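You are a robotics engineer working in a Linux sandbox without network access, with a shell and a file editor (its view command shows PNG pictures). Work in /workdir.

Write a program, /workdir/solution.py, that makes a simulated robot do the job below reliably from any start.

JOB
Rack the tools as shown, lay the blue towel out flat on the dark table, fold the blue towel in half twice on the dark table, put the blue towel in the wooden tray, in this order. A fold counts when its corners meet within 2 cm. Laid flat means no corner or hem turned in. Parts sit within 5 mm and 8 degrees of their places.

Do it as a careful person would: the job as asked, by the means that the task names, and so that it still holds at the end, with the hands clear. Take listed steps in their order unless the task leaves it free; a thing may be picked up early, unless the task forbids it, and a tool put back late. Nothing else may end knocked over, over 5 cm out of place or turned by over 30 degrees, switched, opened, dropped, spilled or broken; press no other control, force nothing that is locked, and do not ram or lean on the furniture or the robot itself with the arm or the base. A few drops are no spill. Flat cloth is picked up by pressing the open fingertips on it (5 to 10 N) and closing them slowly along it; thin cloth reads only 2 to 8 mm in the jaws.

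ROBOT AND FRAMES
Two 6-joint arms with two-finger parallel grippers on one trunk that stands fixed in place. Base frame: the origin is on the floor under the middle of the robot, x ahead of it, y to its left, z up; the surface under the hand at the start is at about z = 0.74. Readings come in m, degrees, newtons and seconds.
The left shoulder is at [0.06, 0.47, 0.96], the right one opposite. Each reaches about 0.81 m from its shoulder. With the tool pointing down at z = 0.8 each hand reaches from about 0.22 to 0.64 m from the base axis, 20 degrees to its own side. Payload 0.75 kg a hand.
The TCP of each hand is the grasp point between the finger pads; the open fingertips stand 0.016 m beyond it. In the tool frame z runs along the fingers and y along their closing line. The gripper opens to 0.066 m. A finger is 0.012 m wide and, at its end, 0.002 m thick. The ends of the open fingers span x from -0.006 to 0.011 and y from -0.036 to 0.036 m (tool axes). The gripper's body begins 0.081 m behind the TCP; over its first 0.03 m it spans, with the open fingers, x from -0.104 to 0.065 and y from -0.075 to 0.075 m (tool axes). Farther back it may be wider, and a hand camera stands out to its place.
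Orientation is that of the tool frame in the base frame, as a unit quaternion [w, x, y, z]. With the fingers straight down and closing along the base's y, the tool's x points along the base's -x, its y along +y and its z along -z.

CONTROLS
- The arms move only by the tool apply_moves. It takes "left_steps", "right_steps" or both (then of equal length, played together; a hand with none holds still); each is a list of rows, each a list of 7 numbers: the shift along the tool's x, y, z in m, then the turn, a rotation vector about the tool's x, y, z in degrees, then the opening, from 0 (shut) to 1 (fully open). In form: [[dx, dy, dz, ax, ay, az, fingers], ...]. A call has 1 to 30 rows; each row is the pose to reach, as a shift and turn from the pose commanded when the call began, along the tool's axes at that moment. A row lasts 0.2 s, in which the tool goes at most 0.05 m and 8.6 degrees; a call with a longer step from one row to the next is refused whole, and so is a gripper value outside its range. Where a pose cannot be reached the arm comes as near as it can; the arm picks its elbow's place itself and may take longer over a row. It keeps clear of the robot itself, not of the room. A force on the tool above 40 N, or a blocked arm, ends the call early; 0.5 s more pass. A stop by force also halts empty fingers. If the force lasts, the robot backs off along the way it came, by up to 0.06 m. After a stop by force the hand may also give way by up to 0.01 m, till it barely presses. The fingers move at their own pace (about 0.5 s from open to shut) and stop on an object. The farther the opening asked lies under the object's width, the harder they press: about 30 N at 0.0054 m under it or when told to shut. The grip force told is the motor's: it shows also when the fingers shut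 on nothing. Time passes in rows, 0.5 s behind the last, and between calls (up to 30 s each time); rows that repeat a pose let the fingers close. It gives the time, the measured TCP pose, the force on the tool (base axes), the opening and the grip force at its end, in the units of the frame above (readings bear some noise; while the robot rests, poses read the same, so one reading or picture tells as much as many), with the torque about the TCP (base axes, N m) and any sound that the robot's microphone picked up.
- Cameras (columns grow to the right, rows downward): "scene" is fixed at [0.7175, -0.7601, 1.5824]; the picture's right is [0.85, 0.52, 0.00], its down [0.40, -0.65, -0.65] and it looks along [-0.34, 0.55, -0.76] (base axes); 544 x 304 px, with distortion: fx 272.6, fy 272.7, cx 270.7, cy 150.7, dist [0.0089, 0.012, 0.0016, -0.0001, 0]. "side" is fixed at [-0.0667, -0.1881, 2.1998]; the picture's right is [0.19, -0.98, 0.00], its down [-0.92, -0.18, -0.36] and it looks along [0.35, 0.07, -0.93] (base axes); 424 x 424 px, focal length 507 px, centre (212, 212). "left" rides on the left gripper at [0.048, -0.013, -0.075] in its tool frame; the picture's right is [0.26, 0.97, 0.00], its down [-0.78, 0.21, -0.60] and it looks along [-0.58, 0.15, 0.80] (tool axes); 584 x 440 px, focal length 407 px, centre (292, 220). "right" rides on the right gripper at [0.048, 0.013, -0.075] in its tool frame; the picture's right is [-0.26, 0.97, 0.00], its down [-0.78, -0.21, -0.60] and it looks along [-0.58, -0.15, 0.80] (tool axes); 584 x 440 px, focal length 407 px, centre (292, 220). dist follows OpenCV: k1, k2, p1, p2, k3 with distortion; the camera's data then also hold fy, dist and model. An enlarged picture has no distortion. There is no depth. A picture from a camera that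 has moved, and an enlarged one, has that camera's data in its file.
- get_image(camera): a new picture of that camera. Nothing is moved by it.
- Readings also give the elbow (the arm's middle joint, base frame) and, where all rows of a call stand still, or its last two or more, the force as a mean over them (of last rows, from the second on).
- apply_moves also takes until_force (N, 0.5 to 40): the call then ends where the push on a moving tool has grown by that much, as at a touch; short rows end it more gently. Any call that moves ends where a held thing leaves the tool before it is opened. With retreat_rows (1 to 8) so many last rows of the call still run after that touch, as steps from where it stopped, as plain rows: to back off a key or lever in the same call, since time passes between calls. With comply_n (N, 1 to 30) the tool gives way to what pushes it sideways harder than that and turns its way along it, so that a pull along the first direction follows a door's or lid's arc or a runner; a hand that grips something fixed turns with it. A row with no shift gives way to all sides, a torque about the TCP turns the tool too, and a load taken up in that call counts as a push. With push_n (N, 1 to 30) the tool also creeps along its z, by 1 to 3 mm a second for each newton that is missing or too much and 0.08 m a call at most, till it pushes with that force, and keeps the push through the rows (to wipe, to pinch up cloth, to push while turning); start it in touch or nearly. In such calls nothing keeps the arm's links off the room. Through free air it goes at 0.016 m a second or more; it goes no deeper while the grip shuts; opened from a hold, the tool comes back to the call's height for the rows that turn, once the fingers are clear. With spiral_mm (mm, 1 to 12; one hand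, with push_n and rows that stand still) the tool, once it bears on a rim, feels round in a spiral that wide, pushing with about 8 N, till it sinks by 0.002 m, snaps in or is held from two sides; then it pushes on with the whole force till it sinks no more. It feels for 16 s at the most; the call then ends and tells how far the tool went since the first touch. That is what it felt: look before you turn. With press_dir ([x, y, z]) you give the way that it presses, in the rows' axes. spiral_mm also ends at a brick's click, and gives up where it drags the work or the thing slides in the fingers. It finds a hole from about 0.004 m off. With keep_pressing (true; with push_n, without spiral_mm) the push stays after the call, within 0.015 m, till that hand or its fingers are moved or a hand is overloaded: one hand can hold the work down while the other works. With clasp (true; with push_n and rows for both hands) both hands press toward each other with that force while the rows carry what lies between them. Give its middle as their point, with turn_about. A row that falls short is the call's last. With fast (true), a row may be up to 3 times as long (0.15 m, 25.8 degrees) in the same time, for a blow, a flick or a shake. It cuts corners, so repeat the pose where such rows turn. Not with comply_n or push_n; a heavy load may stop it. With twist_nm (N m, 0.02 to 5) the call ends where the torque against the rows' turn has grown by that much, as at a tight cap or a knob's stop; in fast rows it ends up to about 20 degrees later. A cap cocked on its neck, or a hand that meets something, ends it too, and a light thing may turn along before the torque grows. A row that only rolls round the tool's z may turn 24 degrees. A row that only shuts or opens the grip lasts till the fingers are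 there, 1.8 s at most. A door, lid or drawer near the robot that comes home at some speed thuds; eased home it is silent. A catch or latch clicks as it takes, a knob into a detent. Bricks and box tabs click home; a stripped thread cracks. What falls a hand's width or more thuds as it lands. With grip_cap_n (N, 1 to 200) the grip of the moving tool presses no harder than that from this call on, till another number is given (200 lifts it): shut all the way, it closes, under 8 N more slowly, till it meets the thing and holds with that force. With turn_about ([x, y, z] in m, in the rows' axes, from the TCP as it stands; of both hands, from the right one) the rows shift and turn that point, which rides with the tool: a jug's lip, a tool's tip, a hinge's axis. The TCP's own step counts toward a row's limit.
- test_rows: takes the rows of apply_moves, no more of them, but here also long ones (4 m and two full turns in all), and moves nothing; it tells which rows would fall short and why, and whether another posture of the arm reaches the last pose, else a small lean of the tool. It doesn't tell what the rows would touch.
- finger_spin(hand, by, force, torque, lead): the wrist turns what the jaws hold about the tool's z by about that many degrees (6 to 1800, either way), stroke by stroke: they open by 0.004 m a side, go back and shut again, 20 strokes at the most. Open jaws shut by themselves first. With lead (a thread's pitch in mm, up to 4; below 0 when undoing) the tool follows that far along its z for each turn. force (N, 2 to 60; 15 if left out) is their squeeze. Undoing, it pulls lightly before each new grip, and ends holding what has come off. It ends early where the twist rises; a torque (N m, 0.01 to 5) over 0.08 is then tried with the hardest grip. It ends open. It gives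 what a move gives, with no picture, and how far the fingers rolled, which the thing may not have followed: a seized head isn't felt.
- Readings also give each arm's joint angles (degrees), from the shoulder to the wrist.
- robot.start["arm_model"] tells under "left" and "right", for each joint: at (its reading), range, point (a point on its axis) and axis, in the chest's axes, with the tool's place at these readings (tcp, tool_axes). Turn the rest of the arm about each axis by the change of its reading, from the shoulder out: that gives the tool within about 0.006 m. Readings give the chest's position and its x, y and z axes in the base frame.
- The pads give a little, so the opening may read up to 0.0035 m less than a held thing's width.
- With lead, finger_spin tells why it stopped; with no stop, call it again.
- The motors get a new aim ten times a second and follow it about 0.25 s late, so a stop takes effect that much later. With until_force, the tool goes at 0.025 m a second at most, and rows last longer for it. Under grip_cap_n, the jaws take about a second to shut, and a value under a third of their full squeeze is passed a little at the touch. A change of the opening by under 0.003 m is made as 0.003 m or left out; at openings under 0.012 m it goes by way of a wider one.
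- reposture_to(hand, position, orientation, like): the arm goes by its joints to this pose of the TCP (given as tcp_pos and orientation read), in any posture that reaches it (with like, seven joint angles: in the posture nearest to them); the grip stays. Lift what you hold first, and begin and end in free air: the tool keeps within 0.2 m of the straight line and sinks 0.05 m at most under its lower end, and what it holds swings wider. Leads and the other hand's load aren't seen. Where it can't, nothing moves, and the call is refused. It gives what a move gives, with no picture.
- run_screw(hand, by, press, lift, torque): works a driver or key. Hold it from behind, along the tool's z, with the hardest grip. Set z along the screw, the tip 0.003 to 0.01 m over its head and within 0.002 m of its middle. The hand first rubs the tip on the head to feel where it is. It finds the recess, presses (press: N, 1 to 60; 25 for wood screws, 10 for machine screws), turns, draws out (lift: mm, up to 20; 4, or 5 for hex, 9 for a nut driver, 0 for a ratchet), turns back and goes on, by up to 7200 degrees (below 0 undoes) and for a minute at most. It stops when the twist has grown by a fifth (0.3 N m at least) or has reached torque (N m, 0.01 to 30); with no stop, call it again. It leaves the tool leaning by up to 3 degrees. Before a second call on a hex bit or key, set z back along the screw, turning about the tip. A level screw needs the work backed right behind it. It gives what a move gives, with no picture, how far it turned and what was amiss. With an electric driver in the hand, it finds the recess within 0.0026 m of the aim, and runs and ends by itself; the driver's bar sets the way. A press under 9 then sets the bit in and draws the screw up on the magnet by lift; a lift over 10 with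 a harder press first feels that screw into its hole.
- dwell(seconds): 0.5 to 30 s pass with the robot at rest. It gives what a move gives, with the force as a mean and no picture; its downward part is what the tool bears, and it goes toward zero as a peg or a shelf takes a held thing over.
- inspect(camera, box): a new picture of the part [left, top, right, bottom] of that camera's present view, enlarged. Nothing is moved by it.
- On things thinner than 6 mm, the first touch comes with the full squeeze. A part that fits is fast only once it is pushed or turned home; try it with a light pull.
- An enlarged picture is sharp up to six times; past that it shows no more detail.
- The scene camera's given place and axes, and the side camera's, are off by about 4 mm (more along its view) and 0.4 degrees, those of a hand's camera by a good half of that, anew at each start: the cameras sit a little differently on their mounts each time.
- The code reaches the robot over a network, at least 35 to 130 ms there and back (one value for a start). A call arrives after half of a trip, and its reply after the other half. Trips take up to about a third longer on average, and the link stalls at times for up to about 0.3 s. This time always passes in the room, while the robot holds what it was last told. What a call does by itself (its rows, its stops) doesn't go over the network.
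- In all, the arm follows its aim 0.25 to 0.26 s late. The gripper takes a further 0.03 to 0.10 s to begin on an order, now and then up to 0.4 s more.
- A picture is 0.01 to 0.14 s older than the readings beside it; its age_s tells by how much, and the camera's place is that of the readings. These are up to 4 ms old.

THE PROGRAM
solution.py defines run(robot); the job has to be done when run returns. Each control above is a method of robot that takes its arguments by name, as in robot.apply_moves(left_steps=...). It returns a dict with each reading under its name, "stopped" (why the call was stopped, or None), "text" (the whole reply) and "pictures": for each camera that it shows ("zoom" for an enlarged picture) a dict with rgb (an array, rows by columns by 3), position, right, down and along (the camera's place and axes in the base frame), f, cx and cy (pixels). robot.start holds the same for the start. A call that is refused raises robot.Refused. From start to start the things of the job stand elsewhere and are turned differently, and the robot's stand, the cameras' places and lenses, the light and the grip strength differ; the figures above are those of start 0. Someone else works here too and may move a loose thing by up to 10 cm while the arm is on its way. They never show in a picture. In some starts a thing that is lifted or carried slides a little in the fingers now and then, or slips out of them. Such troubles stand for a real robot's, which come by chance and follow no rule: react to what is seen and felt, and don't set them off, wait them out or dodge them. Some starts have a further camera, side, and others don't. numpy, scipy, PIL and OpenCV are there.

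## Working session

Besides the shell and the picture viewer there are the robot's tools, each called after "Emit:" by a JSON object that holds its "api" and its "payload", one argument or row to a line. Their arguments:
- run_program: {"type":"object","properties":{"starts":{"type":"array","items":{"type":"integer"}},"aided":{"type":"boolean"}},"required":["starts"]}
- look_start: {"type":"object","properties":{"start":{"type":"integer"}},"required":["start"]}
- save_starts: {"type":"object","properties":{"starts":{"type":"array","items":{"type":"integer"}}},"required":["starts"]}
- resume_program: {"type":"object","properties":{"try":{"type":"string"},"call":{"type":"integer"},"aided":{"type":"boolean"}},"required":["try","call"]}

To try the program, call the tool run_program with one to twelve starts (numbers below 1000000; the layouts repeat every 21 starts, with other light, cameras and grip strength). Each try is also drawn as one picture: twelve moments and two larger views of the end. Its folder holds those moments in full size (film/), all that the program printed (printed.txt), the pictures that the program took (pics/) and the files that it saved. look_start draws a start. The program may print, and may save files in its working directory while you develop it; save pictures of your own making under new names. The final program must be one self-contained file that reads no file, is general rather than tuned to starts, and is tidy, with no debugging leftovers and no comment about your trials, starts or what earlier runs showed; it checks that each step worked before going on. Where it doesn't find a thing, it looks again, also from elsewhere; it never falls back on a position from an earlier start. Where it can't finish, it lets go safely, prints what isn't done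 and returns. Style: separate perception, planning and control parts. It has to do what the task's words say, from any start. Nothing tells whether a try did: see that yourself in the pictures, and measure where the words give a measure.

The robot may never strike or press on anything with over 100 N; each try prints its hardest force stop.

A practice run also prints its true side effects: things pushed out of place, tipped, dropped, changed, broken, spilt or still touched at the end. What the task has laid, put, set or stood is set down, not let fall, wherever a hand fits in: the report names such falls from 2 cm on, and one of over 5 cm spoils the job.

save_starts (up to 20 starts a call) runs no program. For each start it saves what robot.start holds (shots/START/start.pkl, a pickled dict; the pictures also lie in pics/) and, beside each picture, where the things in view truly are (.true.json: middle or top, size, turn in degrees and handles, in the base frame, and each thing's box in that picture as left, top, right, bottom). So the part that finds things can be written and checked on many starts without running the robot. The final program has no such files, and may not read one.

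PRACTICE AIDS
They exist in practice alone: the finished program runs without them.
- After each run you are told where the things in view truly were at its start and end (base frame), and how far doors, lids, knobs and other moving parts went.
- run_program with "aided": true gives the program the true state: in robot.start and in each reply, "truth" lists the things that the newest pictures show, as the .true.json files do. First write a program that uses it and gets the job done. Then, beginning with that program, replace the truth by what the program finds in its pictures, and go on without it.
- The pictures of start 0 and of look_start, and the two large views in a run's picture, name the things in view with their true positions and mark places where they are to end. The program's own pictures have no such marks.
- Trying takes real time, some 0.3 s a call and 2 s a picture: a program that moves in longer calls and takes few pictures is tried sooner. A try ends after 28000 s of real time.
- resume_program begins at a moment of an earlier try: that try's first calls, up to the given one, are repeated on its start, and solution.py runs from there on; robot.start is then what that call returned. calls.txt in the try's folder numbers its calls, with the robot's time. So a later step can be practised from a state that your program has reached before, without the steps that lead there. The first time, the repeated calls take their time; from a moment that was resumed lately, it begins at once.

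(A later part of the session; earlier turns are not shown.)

```bash
cd /workdir; cat src/d_thing_sight.py; cat exp/dev.py exp/dev2.py exp/dev3.py exp/r1.py exp/cl7.py; cat tools/build.sh tools/r.sh tools/o.sh tools/pl.py
```

```text
# ======================================================================================
# Perception: finding the rigid things
# ======================================================================================

Sighting = namedtuple("Sighting", "pose fit")


def standing(place, yaw=0.0):
    return Pose(at_height(place, TABLE_Z), turn(2, yaw))


def edge_field(image):
    """The edges of a colour image with even contrast, as the cosine and sine of twice their normal's angle."""
    dx, dy = (cv2.Sobel(image, cv2.CV_32F, *order) / 8.0 for order in ((1, 0), (0, 1)))
    field = np.dstack([(dx * dx - dy * dy).sum(-1), 2.0 * (dx * dy).sum(-1)])
    return field / (cv2.GaussianBlur(np.hypot(field[..., 0], field[..., 1]), (0, 0), 1.5) + 0.03)[..., None]


def normal_code(tangents):
    """What the edge field holds on an edge that runs this way."""
    x, y = np.moveaxis(unit(tangents), -1, 0)
    return np.stack([y * y - x * x, -2.0 * x * y], -1)


def soft_picture(view, sigma):
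    return cv2.GaussianBlur(np.sqrt(view.rgb.astype(np.float32) + 8.0), (0, 0), sigma)


def edge_pyramid(view):
    if view.edges is None:
        view.edges = [edge_field(soft_picture(view, 0.8)) * view.clear[..., None]]
        for _ in range(4):
            view.edges.append(cv2.pyrDown(view.edges[-1]))
    return view.edges


def edge_support(shape, poses, view):
    """How well the view shows the contour at each of these poses, which are much alike: a sum, and the number of its points."""
    edges = shape.contour((view.pose.p - poses.p[0]) @ poses.R[0])
    points = poses.p[0] + edges[:, :3] @ poses.R[0].T
    seen = view.sees(points)
    if seen.sum() < 8:
        return np.zeros(len(poses.p)), 0
    pixels = view.project(poses.p[:, None] + edges[seen, :3] @ np.swapaxes(poses.R, 1, 2))[0]
    code = normal_code(view.project(points[seen] + 1e-4 * edges[seen, 3:] @ poses.R[0].T)[0] - pixels[0])
    level = int(np.clip(np.log2(length(pixels - pixels[0]).mean() + 1e-6) - 0.5, 0, 4))
    return (view.sample(edge_pyramid(view)[level], pixels / 2 ** level) * code).sum((1, 2)), seen.sum()


def fit_of(shape, pose, views):
    """About 1 if all of the contour that is in view shows at this pose, about 0 if the thing is not there."""
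    total, count = np.sum([[s[0], n] for view in views for s, n in [edge_support(shape, Pose(pose.p[None], pose.R[None]), view)]], 0)
    return total / (count + 20.0)


def align(shape, pose, views, spread, about=None):
    """The pose nearby at which the shape fits the views best.

    spread tells how far it may be shifted along and turned about the axes of a frame, by default the thing's own.
    """
    about, spread = about or pose, np.array(spread, float)
    random = np.random.default_rng(0)
    mean, covariance = np.zeros(6), np.eye(6)

    def moved(steps):
        R = about.R @ from_rotvec(steps[..., 3:] * spread[3:]) @ about.R.T
        return Pose(about.p + (steps[..., :3] * spread[:3]) @ about.R.T + R @ (pose.p - about.p), R @ pose.R)

    for _ in range(5 + 3 * np.count_nonzero(spread)):
        steps = np.vstack([mean, random.multivariate_normal(mean, covariance, 40 * np.count_nonzero(spread))]) * (spread > 0)
        sums, counts = zip(*(edge_support(shape, moved(steps), view) for view in views))
        best = steps[np.argsort(0.002 * (steps ** 2).sum(1) - np.sum(sums, 0) / (sum(counts) + 20.0))[:len(steps) // 6]]
        covariance = 0.25 * covariance + 0.75 * (best - mean).T @ (best - mean) / len(best)
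        mean = best.mean(0)
    return Sighting(moved(mean), fit_of(shape, moved(mean), views))


def align_standing(shape, pose, views, shift=0.003):
    return align(shape, pose, views, (shift, shift, 0.0, 0.0, 0.0, 500.0 * shift * np.sign(np.ptp(shape.yaws))))


def level_field(views, chart, z):
    """The edges that the views agree on at this height, on the chart."""
    total, weight = np.zeros(chart.shape + (2,), np.float32), np.full(chart.shape, 0.7, np.float32)
    for view in views:
        seen = cv2.erode(view.coverage(chart, z, 0.35).astype(np.uint8), disc(2))
        if seen.any():
            blur = max(0.4 * chart.step * view.K[0, 0] / (view.pose.p[2] - z), 0.6)
            total += edge_field(view.flatten(soft_picture(view, blur), chart, z)) * seen[..., None]
            weight += seen
    return cv2.GaussianBlur(total / weight[..., None], (0, 0), 0.8)


def red_spots(views, chart, z):
    """From 0 to 1: how much each cell looks like a small spot that is redder than wood or copper."""
    total, weight = np.zeros(chart.shape, np.float32), np.full(chart.shape, 0.3, np.float32)
    for view in views:
        red, green, blue = np.moveaxis(soft_picture(view, 1.0) ** 2, -1, 0)
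        tint, seen = view.flatten((red - green - 1.2 * np.abs(green - blue)) / red, chart, z), view.coverage(chart, z, 0.35)
        total += seen * np.clip(8.0 * (tint - np.maximum(masked_blur(tint, seen, 0.01 / chart.step), 0.0)), 0.0, 1.0)
        weight += seen
    return cv2.GaussianBlur(total / weight, (0, 0), 0.002 / chart.step)


def likely_places(shape, views, chart, allowed, count):
    """The poses on the allowed cells of the chart where the shape's level edges show best."""
    edges = shape.level_edges
    half = int(shape.reach / chart.step) + 2
    wide = Chart(chart.low - half * chart.step, chart.place(np.array(chart.shape) - 1 + half), chart.step)
    fields = {z: level_field(views, wide, TABLE_Z + z) for z in np.unique(edges[:, 2])}
    red = None if shape.red_spot is None else red_spots(views, wide, TABLE_Z + shape.red_spot[2])
    best, best_yaw = np.full((2,) + chart.shape, -1.0, np.float32)
    for yaw in np.arange(shape.yaws[0], shape.yaws[1] + 1e-6, np.degrees(2.0 * chart.step / shape.reach)):
        R = turn(2, yaw)[:2, :2]
        cells, code = np.round(edges[:, :2] @ R.T / chart.step).astype(int) + half, normal_code((edges[:, 3:5] @ R.T)[:, ::-1])
        score = np.zeros(chart.shape, np.float32)
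        for z, field in fields.items():
            kernel = np.zeros((2 * half + 1,) * 2 + (2,), np.float32)
            np.add.at(kernel, tuple(cells[edges[:, 2] == z].T), code[edges[:, 2] == z])
            score += cv2.matchTemplate(field, kernel, cv2.TM_CCORR)
        if red is not None:
            row, column = np.round(R @ shape.red_spot[:2] / chart.step).astype(int) + half
            score *= red[row:row + chart.shape[0], column:column + chart.shape[1]]
        best_yaw[score > best] = yaw
        best = np.maximum(best, score)
    best *= allowed
    peaks = np.argwhere((best == ndimage.maximum_filter(best, int(0.02 / chart.step))) & (best > 0.4 * best.max()))
    peaks = sorted(peaks, key=lambda cell: -best[tuple(cell)])[:count]
    return [standing(chart.place(cell), best_yaw[tuple(cell)]) for cell in peaks]


def nearest_views(shape, pose, views, count=5):
    """The views that show the most of a thing at this pose from the nearest."""
    points = pose.p + shape.edges[::3, :3] @ pose.R.T
    return sorted(views, key=lambda view: -view.sees(points).mean() / length(view.pose.p - pose.p))[:count]


def find(shape, views, low, high, taken):
    """The best sighting of a thing that stands between these corners and off the solids that are taken; or None."""
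    chart = Chart(low, high, max(0.0015, shape.reach / 45))
    places = chart.places()
    allowed = np.all([np.ones(chart.shape, bool)] + [solid.ground_distance(places) > 0.008 for solid in taken], 0)
    sightings = [align_standing(shape, pose, nearest_views(shape, pose, views)) for pose in likely_places(shape, views, chart, allowed, 3)]
    return max(sightings, key=lambda sighting: sighting.fit, default=None)


def align_held(shape, held, pivot, view, slide):
    """How a thing lies in the fingers, in the tool frame, if it may have slid about so far from there and swung about its pivot."""
    grip = within(view.tool, Pose(held.p + held.R @ pivot, np.eye(3)))
    found = align(shape, within(view.tool, held), [view], (slide, 0.0, slide, 0.0, 1500.0 * slide, 0.0), grip)
    return Sighting(relative(view.tool, found.pose), found.fit)


def free_width(views):
    """How far to the left the table is seen to run before a wall rises from it."""
    chart = Chart((0.27, 0.55), (0.85, 0.95), 0.004)
    seen = np.any([view.coverage(chart, sine=0.35) for view in views], 0).sum(0)
    ends = (level_field(views, chart, TABLE_Z)[..., 0].sum(0) > 0.1 * (seen + 20)) | (seen < 5)
    return chart.place((0, np.argmax(np.append(ends, True))))[1] - 0.008


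def outline_of(shape, pose):
    return pose.p + shape.edges[:, :3] @ pose.R.T


def solids_of(shape, pose):
    yaw = bearing(pose.R[:, 0])
    return [Solid(pose.p + pose.R @ (x, y, 0.0), pose.p[2] + top, (a, b), yaw, radius) for x, y, a, b, radius, top in shape.blocks]


import pickle, time, os, sys, traceback
np.set_printoptions(precision=4,suppress=True,linewidth=200)
class Spy:
    def __init__(s,robot):
        s.r=robot;s.start=robot.start;s.Refused=robot.Refused;s.truth={};s.body=None
        if robot.start.get('t',1)>0:
            z=pickle.load(open('/workdir/cal/start%s.pkl'%hashlib_key(robot),'rb')) if os.path.exists('/workdir/cal/start%s.pkl'%hashlib_key(robot)) else pickle.load(open('/workdir/shots/%s/start.pkl'%hashlib_key(robot),'rb'))
            s.start={**z,**robot.start,'pictures':z['pictures'],'arm_model':z['arm_model']}
        elif int(hashlib_key(robot))>39: pickle.dump(dict(robot.start),open('/workdir/cal/start%s.pkl'%hashlib_key(robot),'wb'))
        s.f=open('log.stream','wb');s.n=0;s.t=robot.start.get('t',0);s.rec('start',{},s.start,0)
    def rec(s,name,k,r,w):
        d=dict(r);d['pictures']={c:{a:(cv2.imencode('.png',v)[1] if a=='rgb' else v) for a,v in p.items()} for c,p in r.get('pictures',{}).items()};d['wall']=w
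        if s.body: d['errors']={h:m.errors.copy() for h,m in s.body.models.items()}
        for t in r.get('truth') or []: s.truth[t['name']+('T' if 'top' in t else '')]=t
        s.t=r.get('t',s.t)
        pickle.dump((name,k,d),s.f);s.f.flush()
    def __getattr__(s,name):
        def f(**k):
            if s.t>globals().get('TMAX',1e9): raise SystemExit('time cap')
            t=time.time();r=getattr(s.r,name)(**k);s.n+=1;s.rec(name,k,r,time.time()-t)
            ex={a:b for a,b in r.items() if not a.startswith(('left_','right_','chest','truth','text','pictures','taken','stops so','stopped in')) and 'joints allow' not in a and a!='t' and b}
            if ex: note('   !',ex)
            return r
        return f
_F=None;SPY=None
def note(*a):
    global _F
    if _F is None: _F=open('o.txt','w')
    print(f'[{SPY.n} {SPY.t:.0f}s]' if SPY else '',*a,file=_F,flush=True)
def show(b,h,tag=''):
    a=b.arms[h];note(tag,h,'pos',(a.pose.p*1e3).round(1),'lag',((a.pose.p-a.aim.p)*1e3).round(1),'F',a.force.round(1),'w',a.width,b.reply[h+'_finger_force'])
def run(robot):
    global SPY
    SPY=Spy(robot);t=time.time();c=time.process_time()
    try: main(SPY)
    except SystemExit as e: note(e)
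    except BaseException: note(traceback.format_exc());print(traceback.format_exc()[-200:])
    print('wall %.0f cpu %.0f'%(time.time()-t,time.process_time()-c))
def boot(robot):
    b=Body(robot);robot.body=b;cv2.setNumThreads(1)
    f='/workdir/cal/%s.pkl'%hashlib_key(robot)
    if robot.start['t']>0:
        for h,e in pickle.load(open(f,'rb')).items(): b.models[h].errors=e
        for h in HANDS:
            b.arms[h].command_known=False
            if b.arms[h].width<.015: b.arms[h].grip=0
        return b,None
    if os.path.exists(f) and not globals().get('SURVEY_ALWAYS'):
        for h,e in pickle.load(open(f,'rb')).items(): b.models[h].errors=e
        return b,None
    views,m=survey(b);note('matches',m,*[b.models[h].errors.round(3) for h in HANDS])
    pickle.dump({h:b.models[h].errors for h in HANDS},open(f,'wb'))
    return b,views
def hashlib_key(robot): return os.path.basename(os.getcwd()).split('start')[1].split('_')[0]
def true_room(b,robot):
    import sys;sys.path.insert(0,'/workdir/tools');from lay import things
    T=things(int(hashlib_key(robot))%21);T.update(things(int(hashlib_key(robot))%21+21) if int(hashlib_key(robot))%21<19 else {})
    for n,t in T.items():
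        if 'size' in t and 'centre' in t:
            s=t['size'];b.room.solids[n]=[Solid(t['centre'],t['foot_top_z'][1],(0,0),0,s[0]/2) if s[0]==s[1] else Solid(t['centre'],t['foot_top_z'][1],(s[0]/2,s[1]/2),t['yaw'])]
    return T
def corners(robot): return ' '.join(str(c) for c in (np.array(robot.truth['blue towel']['own_corners'])*1000).round().astype(int))+' open %s'%robot.truth['blue towel']['lies_open'] if 'blue towel' in robot.truth else ''
def plan_pinch(pl,*a,**k):
    c=pinch_choices(pl,*a,**k);return (0,c[0]) if c else None
def tc(robot,k=None):
    c=np.array(robot.truth['blue towel']['own_corners']);return c if k is None else c[k]
def snap(b,h,tag=''):
    b.look(h);note(tag,'w %.4f'%b.arms[h].width,'F',b.arms[h].force.round(0),'tip',(b.arms[h].fingertip*1e3).round(0),corners(b.robot))
def ramp(b,grips,step=.005,hold=0):
    n=max(int(np.ceil(max(abs(b.arms[h].grip-g) for h,g in grips.items())/step)),1)
    qv=np.outer(np.arange(n+hold)%2,np.eye(6)[5])*0.8
    b.play({h:b.arms[h].command+qv for h in grips},{h:np.append(np.linspace(b.arms[h].grip,g,n+1)[1:],[g]*hold) for h,g in grips.items()})
def down(b,h,place,closing,opening,depth=-.005,slack=10):
    f=plan_pinch(b.planners[h],place,direction(closing),slack=slack,other=False);t=b.models[h].forward(f[1].posture)
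    b.travel({h:b.models[h].inverse(raised(t,.06))},hold=1,grips={h:opening},gap=.015)
    for z in (.025,.008,depth): b.settle({h:raised(t,z)})
    return t
def move(b,h,d,speed=.06,**k):
    a=b.arms[h].aim;b.shift({h:Pose(a.p+np.array(d),a.R)},speed,1,**k)
def variant():
    import fcntl
    with open('/workdir/exp/counter','r+') as f:
        fcntl.flock(f,fcntl.LOCK_EX);n=int(f.read() or 0);f.seek(0);f.write(str(n+1));f.truncate()
    note('variant',n);print('variant',n);return n
def remove(b,T,name,to,h='left'):
    t=T[name];c=np.array(t['centre']);b.room.solids.pop(name)
    f=plan_pinch(b.planners[h],c[:2],direction(0.),slack=90.,z=c[2]-.005,other=False);p=b.models[h].forward(f[1].posture)
    b.travel({h:b.models[h].inverse(raised(p,.09))},hold=1,grips={h:.066},gap=.015);b.settle({h:p});b.set_grips({h:0.});b.lift([h],.15)
    q=Pose(at_height(to,p.p[2]+.01),p.R);b.travel({h:b.models[h].inverse(raised(q,.12))},gap=.01);b.settle({h:q});b.set_grips({h:.066});b.lift([h],.15)
def shove(b,T,name,d,h='left'):
    t=T[name];c=np.array(t['centre']);b.room.solids.pop(name)
    f=plan_pinch(b.planners[h],c[:2],direction(0.),slack=90.,z=t['foot_top_z'][1],other=False);p=b.models[h].forward(f[1].posture)
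    b.travel({h:b.models[h].inverse(raised(p,.05))},hold=1,grips={h:.02},gap=.015);b.settle({h:raised(p,.01)});b.settle({h:raised(p,-.006)});move(b,h,d);b.lift([h],.1)
def edge_pinch(b,W,h,edge,way,d=.036,out=.012,L=5.,F=8.,an=1):
    a=b.arms[h];op=d+out
    f=plan_pinch(b.planners[h],edge+(d-op/2)*way,way,slack=0.,other=False);t=b.models[h].forward(f[1].posture);s=f[1].inner;W.inner[h]=s
    t=raised(tool_at(t.p+t.R@FINGERTIP,t.R@turn(0,-s*L)),op/2*abs(np.sin(np.radians(L)))-.002)
    b.travel({h:b.models[h].inverse(raised(t,.035))},hold=1,grips={h:op},gap=.005)
    for z in (.01,-.001): b.settle({h:raised(t,z)})
    b.press([h],F,4);l0=s*np.degrees(np.arcsin(a.pose.R[2,1]));b.look(h)
    W.work_fingers([h],np.append(np.linspace(op,0,9)[1:],[0.]*3),F,an,grip_cap_n=15);b.look(h)
    note('edge %.1f/%.0f'%(a.width*1e3,a.squeeze),'lean %.1f'%l0,'tip',(a.fingertip*1e3).round(),'off %.0f'%((a.fingertip[:2]-edge)@way*1e3),corners(b.robot))
VAR={}
def spread_of(robot):
    c=tc(robot);return 'D01 %.0f D23 %.0f D03 %.0f D12 %.0f max %.0f'%(*[1e3*length(c[i]-c[j]) for i,j in ((0,1),(2,3),(0,3),(1,2))],1e3*length(c[:,None]-c).max())
def tray_of(T):
    t=T['wooden tray'];return Rectangle(np.array(t['centre'][:2]),turn(2,t['yaw'])[:2,:2].T,0)
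NAMES={'stand':'tool stand','shaker':'small shaker','strainer':'strainer top','jigger':'copper jigger','muddler':'walnut muddler','spoon':'short bar spoon','cap':'shaker cap','tray':'wooden tray','leaflet':'leaflet'}
def miss(b,h,t,tag=''):
    a=b.arms[h];note('  miss',((a.pose.p-t.p)*1e3).round(1),to_rotvec(a.pose.R@t.R.T).round(1),'F',a.force.round(0),tag)
def told(b,name,pose):
    t=b.robot.truth.get(NAMES[name])
    if not t: return ''
    mid=pose.p+pose.R@(UP*(SHAFT_Z-.001 if name=='spoon' else t['size'][2]/2 if name=='stand' else SHAPES[name].height/2))
    return 'est-true %s tilt %.1f/%s'%(((mid-t['centre'])*1e3).round(1),np.degrees(np.arccos(min(pose.R[2,2],1))),t.get('tilt'))
def seated(b,name):
    T=b.robot.truth;t=T.get(NAMES[name]);s=T.get('tool stand')
    if not(t and s): return ''
    d=(np.array(t['centre'])-s['centre'])@turn(2,s['yaw']);w=HOLES['shaker'][:2] if name in STACK else HOLES[name][:2] if name in HOLES else (0,FORK_Y)
    return '%s foot %.3f tilt %s%s'%(((d[:2]-w)*1e3).round(1),t['foot_top_z'][0],t.get('tilt'),' yaw %.0f'%wrap(t['yaw']-s['yaw']) if name=='spoon' else '')
def true_wall(b):
    import sys;sys.path.insert(0,'/workdir/tools');from lay import things
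    b.room.wall_y=things(int(hashlib_key(None))%21)['dark tableT']['top'][1]+.74
def offset(b,name):
    T=b.robot.truth;t=T.get(NAMES[name]);s=T.get(NAMES[PARTS[name].support])
    if PARTS[name].support=='stand' or not(t and s): return seated(b,name)
    return '%s foot %.3f tilt %s/%s'%(((np.array(t['centre'])-s['centre'])[:2]*1e3).round(1),t['foot_top_z'][0],t.get('tilt'),s.get('tilt'))
SURVEY_ALWAYS=True;TMAX=420
def main(robot):
    b,views=boot(robot);note('wall',b.room.wall_y);X=Things(b);note('missing',X.search(list(SHAPES),views));K=Racking(b,X)
    for n in PARTS:
        try: K.rack(n)
        except (Slip,Trouble) as e: note('FAIL',n,repr(e),traceback.format_exc().split('\n')[-4:-3]);b.look('left');b.look('scene');break
TMAX=380
def main(robot):
    b,_=boot(robot);T=true_room(b,robot);W=TowelWork(b,np.array(T['blue towel']['centre'][:2]));v=variant()
    VAR.update([dict(lift=.015),dict(lift=.03,F=4.),dict()][v%3]);note(VAR)
    if int(hashlib_key(robot))%21==14:
        if robot.start['t']>0: b.room.solids.pop('shaker cap')
        else: remove(b,T,'shaker cap',np.array([.5,.52]))
    centre,way=plan_spot(b.planners,b.room)
    if robot.start['t']>0: W.place=centre;m=W.map_towel()
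    else: m=W.spread(centre,way)
    globals()["TMAX"]=robot.t+190;note('FLAT')
    c,w=plan_strip(b.planners,b.room);W.fold_sheet(m,c,w);W.place=c;m=W.map_towel();note('FOLD1',c,bearing(w),spread_of(robot))
    c=plan_packet(b.planners,b.room);W.fold_strip(m,-w,c);W.place=c;m=W.map_towel();note('FOLD2',spread_of(robot))
    t=tray_of(T);W.into_tray(m,t);W.place=t.centre;W.map_towel();note('TRAY',spread_of(robot))
#!/bin/bash
cd /workdir; (echo 'import os;os.environ["OMP_NUM_THREADS"]=os.environ["OPENBLAS_NUM_THREADS"]="1"'; cat src/*.py exp/dev.py exp/dev2.py exp/dev3.py "$@") > solution.py; python3 -m py_compile solution.py
python3 tools/lint.py solution.py; echo -n 0 > exp/counter
#!/bin/bash
# r.sh run [grep -v pattern]
grep -v -E "seek|matches${2:+|$2}" /workdir/runs/$1/o.txt | sed -E 's/ +/ /g; s/\[ /[/g; s/ \]/]/g; s/([0-9]\.[0-9]{3})[0-9]+/\1/g; s/\. / /g; s/\.\]/]/g; s/^\[([0-9]+) [0-9]+s\]/\1/; s/est-true/e/; s/-0 /0 /g; s/0\.([0-9])/.\1/g' | cut -c1-${W:-150}
#!/bin/bash
for r in "$@"; do echo "== $r"; grep -v -E "pressed|matches|^  File|^    |hung${X:+|$X}" /workdir/runs/$r/o.txt | sed -E 's/array\(//g; s/np.float[0-9]+//g; s/ +/ /g; s/([0-9]\.[0-9]{3})[0-9]+/\1/g; s/ pos \[[^]]*\] lag \[[^]]*\]//; s/(place|inward|long_edge|flaw)=//g; s/Corner//g; s/\[ /[/g; s/[(),]//g; s/0\.([0-9])/.\1/g; s/ 74[012]\]/]/g; s/^\[([0-9]+) [0-9]+s\] pinched/~/; s/right/R/g; s/left/L/g' | cut -c1-${W:-170} | awk '/^~/{printf "%s ",$0;next}{print}'; done
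from det import *
from fake import *
L,M,V=allviews('033_start2')
class R: start=start_of(L)
LEAF={0:(.742,.242,-87),1:(.824,.369,-101),2:(.844,.204,-90),3:(.829,.329,-91),4:(.851,.39,-84),5:(.831,.361,-87),6:(.804,.252,-88),7:(.857,.196,-96),8:(.83,.352,-81),9:(.843,.16,-97),10:(.829,.253,-87),11:(.831,.234,-82),15:(.836,.308,-84),18:(.796,.251,-103),20:(.871,.263,-90)}
def scene(s):
    T=things(s);T.update(things(s+21) if s<19 else {});b=Body(R);t=T['dark tableT'];b.room.wall_y=t['top'][1]+.73
    P={n:standing(T[k]['centre'],T[k]['yaw']) for n,k in NAMES.items() if k in T}
    if s in LEAF: P['leaflet']=standing(LEAF[s][:2],LEAF[s][2])
    for n,p in P.items(): b.room.solids[n]=solids_of(SHAPES[n],p)
    return b,P
def put(arm,q,grip): arm.command=q;arm.read=arm.model.forward(q);arm.angles=list(np.insert(q,2,0));arm.grip=arm.width=grip
if __name__=='__main__':
  for s in [int(a) for a in sys.argv[1:]] or range(21):
    b,P=scene(s);o=[]
    m=b.models['right'];put(b.arms['right'],m.inverse(m.looking_at((.38,-.48,TABLE_Z),85.,10.,.42)),.066)
    for n in PARTS:
        seat=seat_of(n,P);m=plan_move(b.planners,n,P[n],seat)
        if m:
            pl=b.planners[m.hand];tp,ts=[tool_for(n,p,m.held,sp) for p,sp in((P[n],m.pick_spin),(seat,m.place_spin))];I=pl.model.inverse;w=''
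            def go(q,op):
                global w
                try: p=pl.route(q,.02,opening=op);c=pl.clearance(p,sag=SAG,opening=op);w+=' r%.0f'%(c.min()*1e3)
                except Trouble: w+=' NOWAY(%.0f,%.0f)'%tuple(1e3*pl.clearance(np.array([pl.arm.command,q]),sag=SAG,opening=op))
            go(I(raised(tp,HOVER+.01)),.066);put(pl.arm,I(raised(tp,HOVER+.01)),PARTS[n].width);b.room.solids.pop(n);pl.load=load_of(n,m.held)
            go(I(raised(ts,PARTS[n].depth+.035)),PARTS[n].width);pl.load=np.zeros((0,4));put(pl.arm,I(raised(ts,HOVER+.02)),opening_for(n,.006))
            o.append('%s%s t%.0f b%.0f g%.0f c%.1f'%(n[:2],'*'*(m.hand=='right'),np.degrees(np.arcsin(-m.held.R[0,2])),pl.model.bend(I(raised(ts,HOVER))),1e3*pl.clearance(I(ts),opening_for(n,.004),below(n),True,False),m.cost)+w+(' lean %d,%d'%(m.pick_spin,m.place_spin) if n=='spoon' else ''))
        else: o.append(n+' NONE')
        P[n]=seat;b.room.solids[n]=solids_of(SHAPES[n],seat)
    print(s,'|'.join(o))
```

```bash
cd /workdir; cat src/b_views.py
```

```text
# ======================================================================================
# Perception: views and calibration
# ======================================================================================

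# One open finger's outline: (x, y, z) in the tool frame, y counted outward from its pad.
FINGER_SHAPE = np.array([[x, y, z] for z, xs, ys in ((0.017, (-0.007, 0.007), (0.0, 0.003)),
                                                     (-0.020, (-0.019, 0.019), (0.0, 0.013)),
                                                     (-0.050, (-0.029, 0.029), (0.0, 0.020)))
                         for x in xs for y in ys])


class Chart:
    """A level grid over the table; rows run along x and columns along y."""

    def __init__(self, low, high, step):
        self.low, self.step = np.array(low[:2], float), step
        self.shape = tuple(int(n) + 1 for n in np.round((np.array(high[:2]) - self.low) / step))

    @classmethod
    def around(cls, centre, radius, step):
        return cls(np.asarray(centre)[:2] - radius, np.asarray(centre)[:2] + radius, step)

    def place(self, cells):
        return self.low + np.asarray(cells, float) * self.step

    def cell(self, xy):
        return (np.asarray(xy)[..., :2] - self.low) / self.step

    def places(self):
        return self.place(np.moveaxis(np.indices(self.shape), 0, -1))

    def sample(self, image, xy, outside=0.0):
        cells = np.moveaxis(self.cell(xy), -1, 0)
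        return ndimage.map_coordinates(image.astype(np.float32), cells, order=1, cval=outside)


class View:
    """One picture with its camera. A hand camera's pose follows the calibration of its arm."""

    def __init__(self, picture, model=None, opening=MAX_OPENING):
        self.rgb = np.ascontiguousarray(picture["rgb"], np.uint8)
        self.K = np.array([[picture["f"], 0.0, picture["cx"] - 0.5],
                           [0.0, picture.get("fy", picture["f"]), picture["cy"] - 0.5], [0.0, 0.0, 1.0]])
        if "dist" in picture:
            self.rgb = cv2.undistort(self.rgb, self.K, np.array(picture["dist"], float))
        self.size = self.rgb.shape[1::-1]
        self.model, self.pose = model, camera_pose(picture)
        self.clear = np.ones(self.rgb.shape[:2], np.uint8)
        self.edges = None
        if model is not None:
            self.joints = model.camera_joints(self.pose)
            self.update()
            self._hide_fingers(opening)

    def update(self):
        self.pose = self.model.true_camera(self.joints)
        self.tool = self.model.forward(self.joints + self.model.errors[:6])

    def _hide_fingers(self, opening):
        for side in (-1.0, 1.0):
            shape = (FINGER_SHAPE + [0.0, opening / 2, 0.0]) * [1.0, side, 1.0]
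            self.hide(self.tool.p + shape @ self.tool.R.T, 8)

    def hide(self, points, margin=0):
        """Mark the outline of these points as blocked."""
        pixels, depth = self.project(points)
        if (depth > 0.005).sum() >= 3:
            hull = cv2.convexHull(np.clip(pixels[depth > 0.005], -5000, 5000).astype(np.int32))
            cv2.fillPoly(self.clear, [hull], 0)
            cv2.polylines(self.clear, [hull], True, 0, 2 * margin + 1)
            self.edges = None

    def hide_balls(self, centres, radii):
        pixels, depth = self.project(centres)
        for pixel, distance, radius in zip(pixels, depth, radii):
            if distance > radius and np.abs(pixel).max() < 5000:
                cv2.circle(self.clear, tuple(int(n) for n in pixel), int(self.K[0, 0] * (1.2 * radius + 0.005) / distance), 0, -1)

    def project(self, points):
        c = (np.asarray(points) - self.pose.p) @ self.pose.R @ self.K.T
        return c[..., :2] / np.maximum(c[..., 2:], 1e-6), c[..., 2]

    def rays(self, pixels):
        """Directions in the camera's own axes, scaled to unit depth."""
        return at_height(pixels, 1.0) @ np.linalg.inv(self.K).T

    def on_level(self, pixels, z):
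        d = self.rays(pixels) @ self.pose.R.T
        return self.pose.p + d * ((z - self.pose.p[2]) / d[..., 2])[..., None]

    def sample(self, image, pixels):
        """Values of a picture-sized array at these pixels; zero outside."""
        flat = np.asarray(pixels, np.float32).reshape(-1, 2)
        count = len(flat)
        grid = np.concatenate([flat, np.zeros((-count % 1024, 2), np.float32)]).reshape(-1, 1024, 2)
        values = cv2.remap(image, np.clip(grid, -9, 9999), None, cv2.INTER_LINEAR)
        return values.reshape((-1,) + image.shape[2:])[:count].reshape(np.shape(pixels)[:-1] + image.shape[2:])

    def sees(self, points):
        pixels, depth = self.project(points)
        return (self.sample(self.clear, pixels) > 0) & (depth > 0.01)

    def homography(self, chart, z):
        plane = np.array([[0.0, chart.step, chart.low[0]], [chart.step, 0.0, chart.low[1]], [0.0, 0.0, z]])
        return self.K @ self.pose.R.T @ (plane - np.outer(self.pose.p, UP))

    def flatten(self, image, chart, z=TABLE_Z):
        """A picture-sized array as it would lie on the chart at this height."""
        return cv2.warpPerspective(image, self.homography(chart, z), chart.shape[::-1],
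                                   flags=cv2.INTER_LINEAR | cv2.WARP_INVERSE_MAP)

    def steep_part(self, sine):
        """Mask of the clear pixels that look down at least this steeply."""
        rays = self.rays(np.moveaxis(np.indices(self.clear.shape)[::-1], 0, -1).astype(np.float32))
        return self.clear * (unit(rays) @ self.pose.R[2] < -sine)

    def coverage(self, chart, z=TABLE_Z, sine=0.25):
        """Which cells of the chart the view shows."""
        ahead = (at_height(chart.places(), z) - self.pose.p) @ self.pose.R[:, 2] > 0
        return (self.flatten(self.steep_part(sine) * 255, chart, z) > 250) & ahead


def masked_blur(image, mask, sigma):
    weight = mask.astype(np.float32)
    total = cv2.GaussianBlur(weight, (0, 0), sigma) + 1e-4
    if image.ndim == 3:
        weight, total = weight[..., None], total[..., None]
    return cv2.GaussianBlur(image * weight, (0, 0), sigma) / total


def grain_map(view, chart):
    """The table's grain on the chart with even contrast, and the mask of where it is seen."""
    rgb = view.rgb.astype(np.float32)
    wood = (rgb[..., 0] > 1.08 * rgb[..., 2]).astype(np.uint8) * 255
    mask = view.coverage(chart, sine=0.45) & (view.flatten(wood, chart) > 128)
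    mask = cv2.erode(mask.astype(np.uint8), np.ones((3, 3), np.uint8))
    shade = view.flatten(cv2.GaussianBlur(np.log(rgb[..., 1:].mean(2) + 10), (0, 0), 0.6), chart)
    grain = np.clip(masked_blur(shade, mask, 0.8) - masked_blur(shade, mask, 4.0), -0.08, 0.08)
    grain *= mask / np.sqrt(masked_blur(grain * grain, mask, 8.0) + 1e-5)
    return grain.astype(np.float16), mask


def match_grain(first, second, search, half=13):
    """Cells (column, row) of the same spots of grain in two maps, or None if they do not agree."""
    both = cv2.erode(first[1] & second[1], np.ones((2 * half - 5,) * 2, np.uint8))
    border = half + search + 1
    cells = np.argwhere(both[border:-border:12, border:-border:12]) * 12 + border
    pairs = []
    for r, c in cells[np.random.default_rng(0).permutation(len(cells))[:60]]:
        patch = first[0][r - half:r + half + 1, c - half:c + half + 1].astype(np.float32)
        area = second[0][r - border + 1:r + border, c - border + 1:c + border].astype(np.float32)
        _, peak, _, (x, y) = cv2.minMaxLoc(cv2.matchTemplate(area, patch, cv2.TM_CCORR) / patch.size)
        if peak < 0.3 or not (0 < x < 2 * search and 0 < y < 2 * search):
            continue
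        s = cv2.matchTemplate(area[y - 1:y + 2 * half + 2, x - 1:x + 2 * half + 2], patch, cv2.TM_CCOEFF_NORMED)
        mixed = (s[2, 2] + s[0, 0] - s[0, 2] - s[2, 0]) / 4
        curvature = np.array([[s[1, 2] - 2 * s[1, 1] + s[1, 0], mixed], [mixed, s[2, 1] - 2 * s[1, 1] + s[0, 1]]])
        if s[1, 1] < 0.5 or np.linalg.eigvalsh(curvature).max() > -0.01:
            continue
        rest = -np.linalg.solve(curvature, [(s[1, 2] - s[1, 0]) / 2, (s[2, 1] - s[0, 1]) / 2])
        if np.abs(rest).max() <= 1:
            pairs.append([(c, r), (c + x - search + rest[0], r + y - search + rest[1])])
    if len(pairs) < 9:
        return None
    pairs = np.array(pairs, float)
    _, agree = cv2.findHomography(pairs[:, 0], pairs[:, 1], cv2.RANSAC, 1.2)
    return pairs[agree[:, 0] > 0] if agree is not None and agree.sum() >= 9 else None


def calibrate(models, views):
    """Fit both arms' errors so that all hand views agree on the table's grain.

    Returns the number of agreeing matches for each hand.
    """
    chart = Chart((0.19, -0.80), (1.05, 0.80), 0.00125)
    spread = np.tile([4.0] * 6 + [0.002] * 3 + [0.25] * 3, 2)
    of_hand = [np.array([v.model.hand == hand for v in views]) for hand in HANDS]
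    joints = np.array([v.joints for v in views])
    counts = {hand: 0 for hand in HANDS}
    for search, scales in ((56, (30.0, 10.0, 3.0, 1.0)), (16, (3.0, 1.0, 0.5)), (4, (0.5, 0.4))):
        maps = [grain_map(v, chart) for v in views]
        owners, rays = [], []
        for i in range(len(views)):
            for j in range(i):
                overlap = (maps[i][1][::8, ::8] & maps[j][1][::8, ::8]).sum()
                pairs = match_grain(maps[i], maps[j], search) if overlap > 80 else None
                if pairs is not None:
                    spots = at_height(chart.place(pairs[..., ::-1]), TABLE_Z)
                    rays.append(np.stack([views[k].rays(views[k].project(spots[:, n])[0])
                                          for n, k in enumerate((i, j))], 1))
                    owners += [(i, j)] * len(pairs)
        if not owners:
            break
        owners, rays = np.array(owners), np.concatenate(rays)

        def residuals(x):
            places, axes = np.zeros((len(views), 3)), np.zeros((len(views), 3, 3))
            for hand, mine, errors in zip(HANDS, of_hand, x.reshape(2, 12)):
                places[mine], axes[mine] = models[hand].true_camera(joints[mine], errors)
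            d = np.einsum("nkij,nkj->nki", axes[owners], rays)
            depth = (TABLE_Z - places[owners, 2]) / d[..., 2]
            spots = places[owners, :2] + d[..., :2] * depth[..., None]
            misses = (spots[:, 0] - spots[:, 1]) * (views[0].K[0, 0] / depth.mean(1))[:, None]
            return np.concatenate([misses.ravel(), 2.0 * x / spread])

        x = np.concatenate([models[hand].errors for hand in HANDS])
        for scale in scales:
            x = gauss_newton(residuals, x, spread * 1e-3, 3, scale, 2 * len(owners))
        agree = length(residuals(x)[:2 * len(owners)].reshape(-1, 2)) < 1.0
        for hand, mine, errors in zip(HANDS, of_hand, x.reshape(2, 12)):
            models[hand].errors = errors
            counts[hand] = int((agree & mine[owners].all(1)).sum())
        for view in views:
            view.update()
    return counts
```

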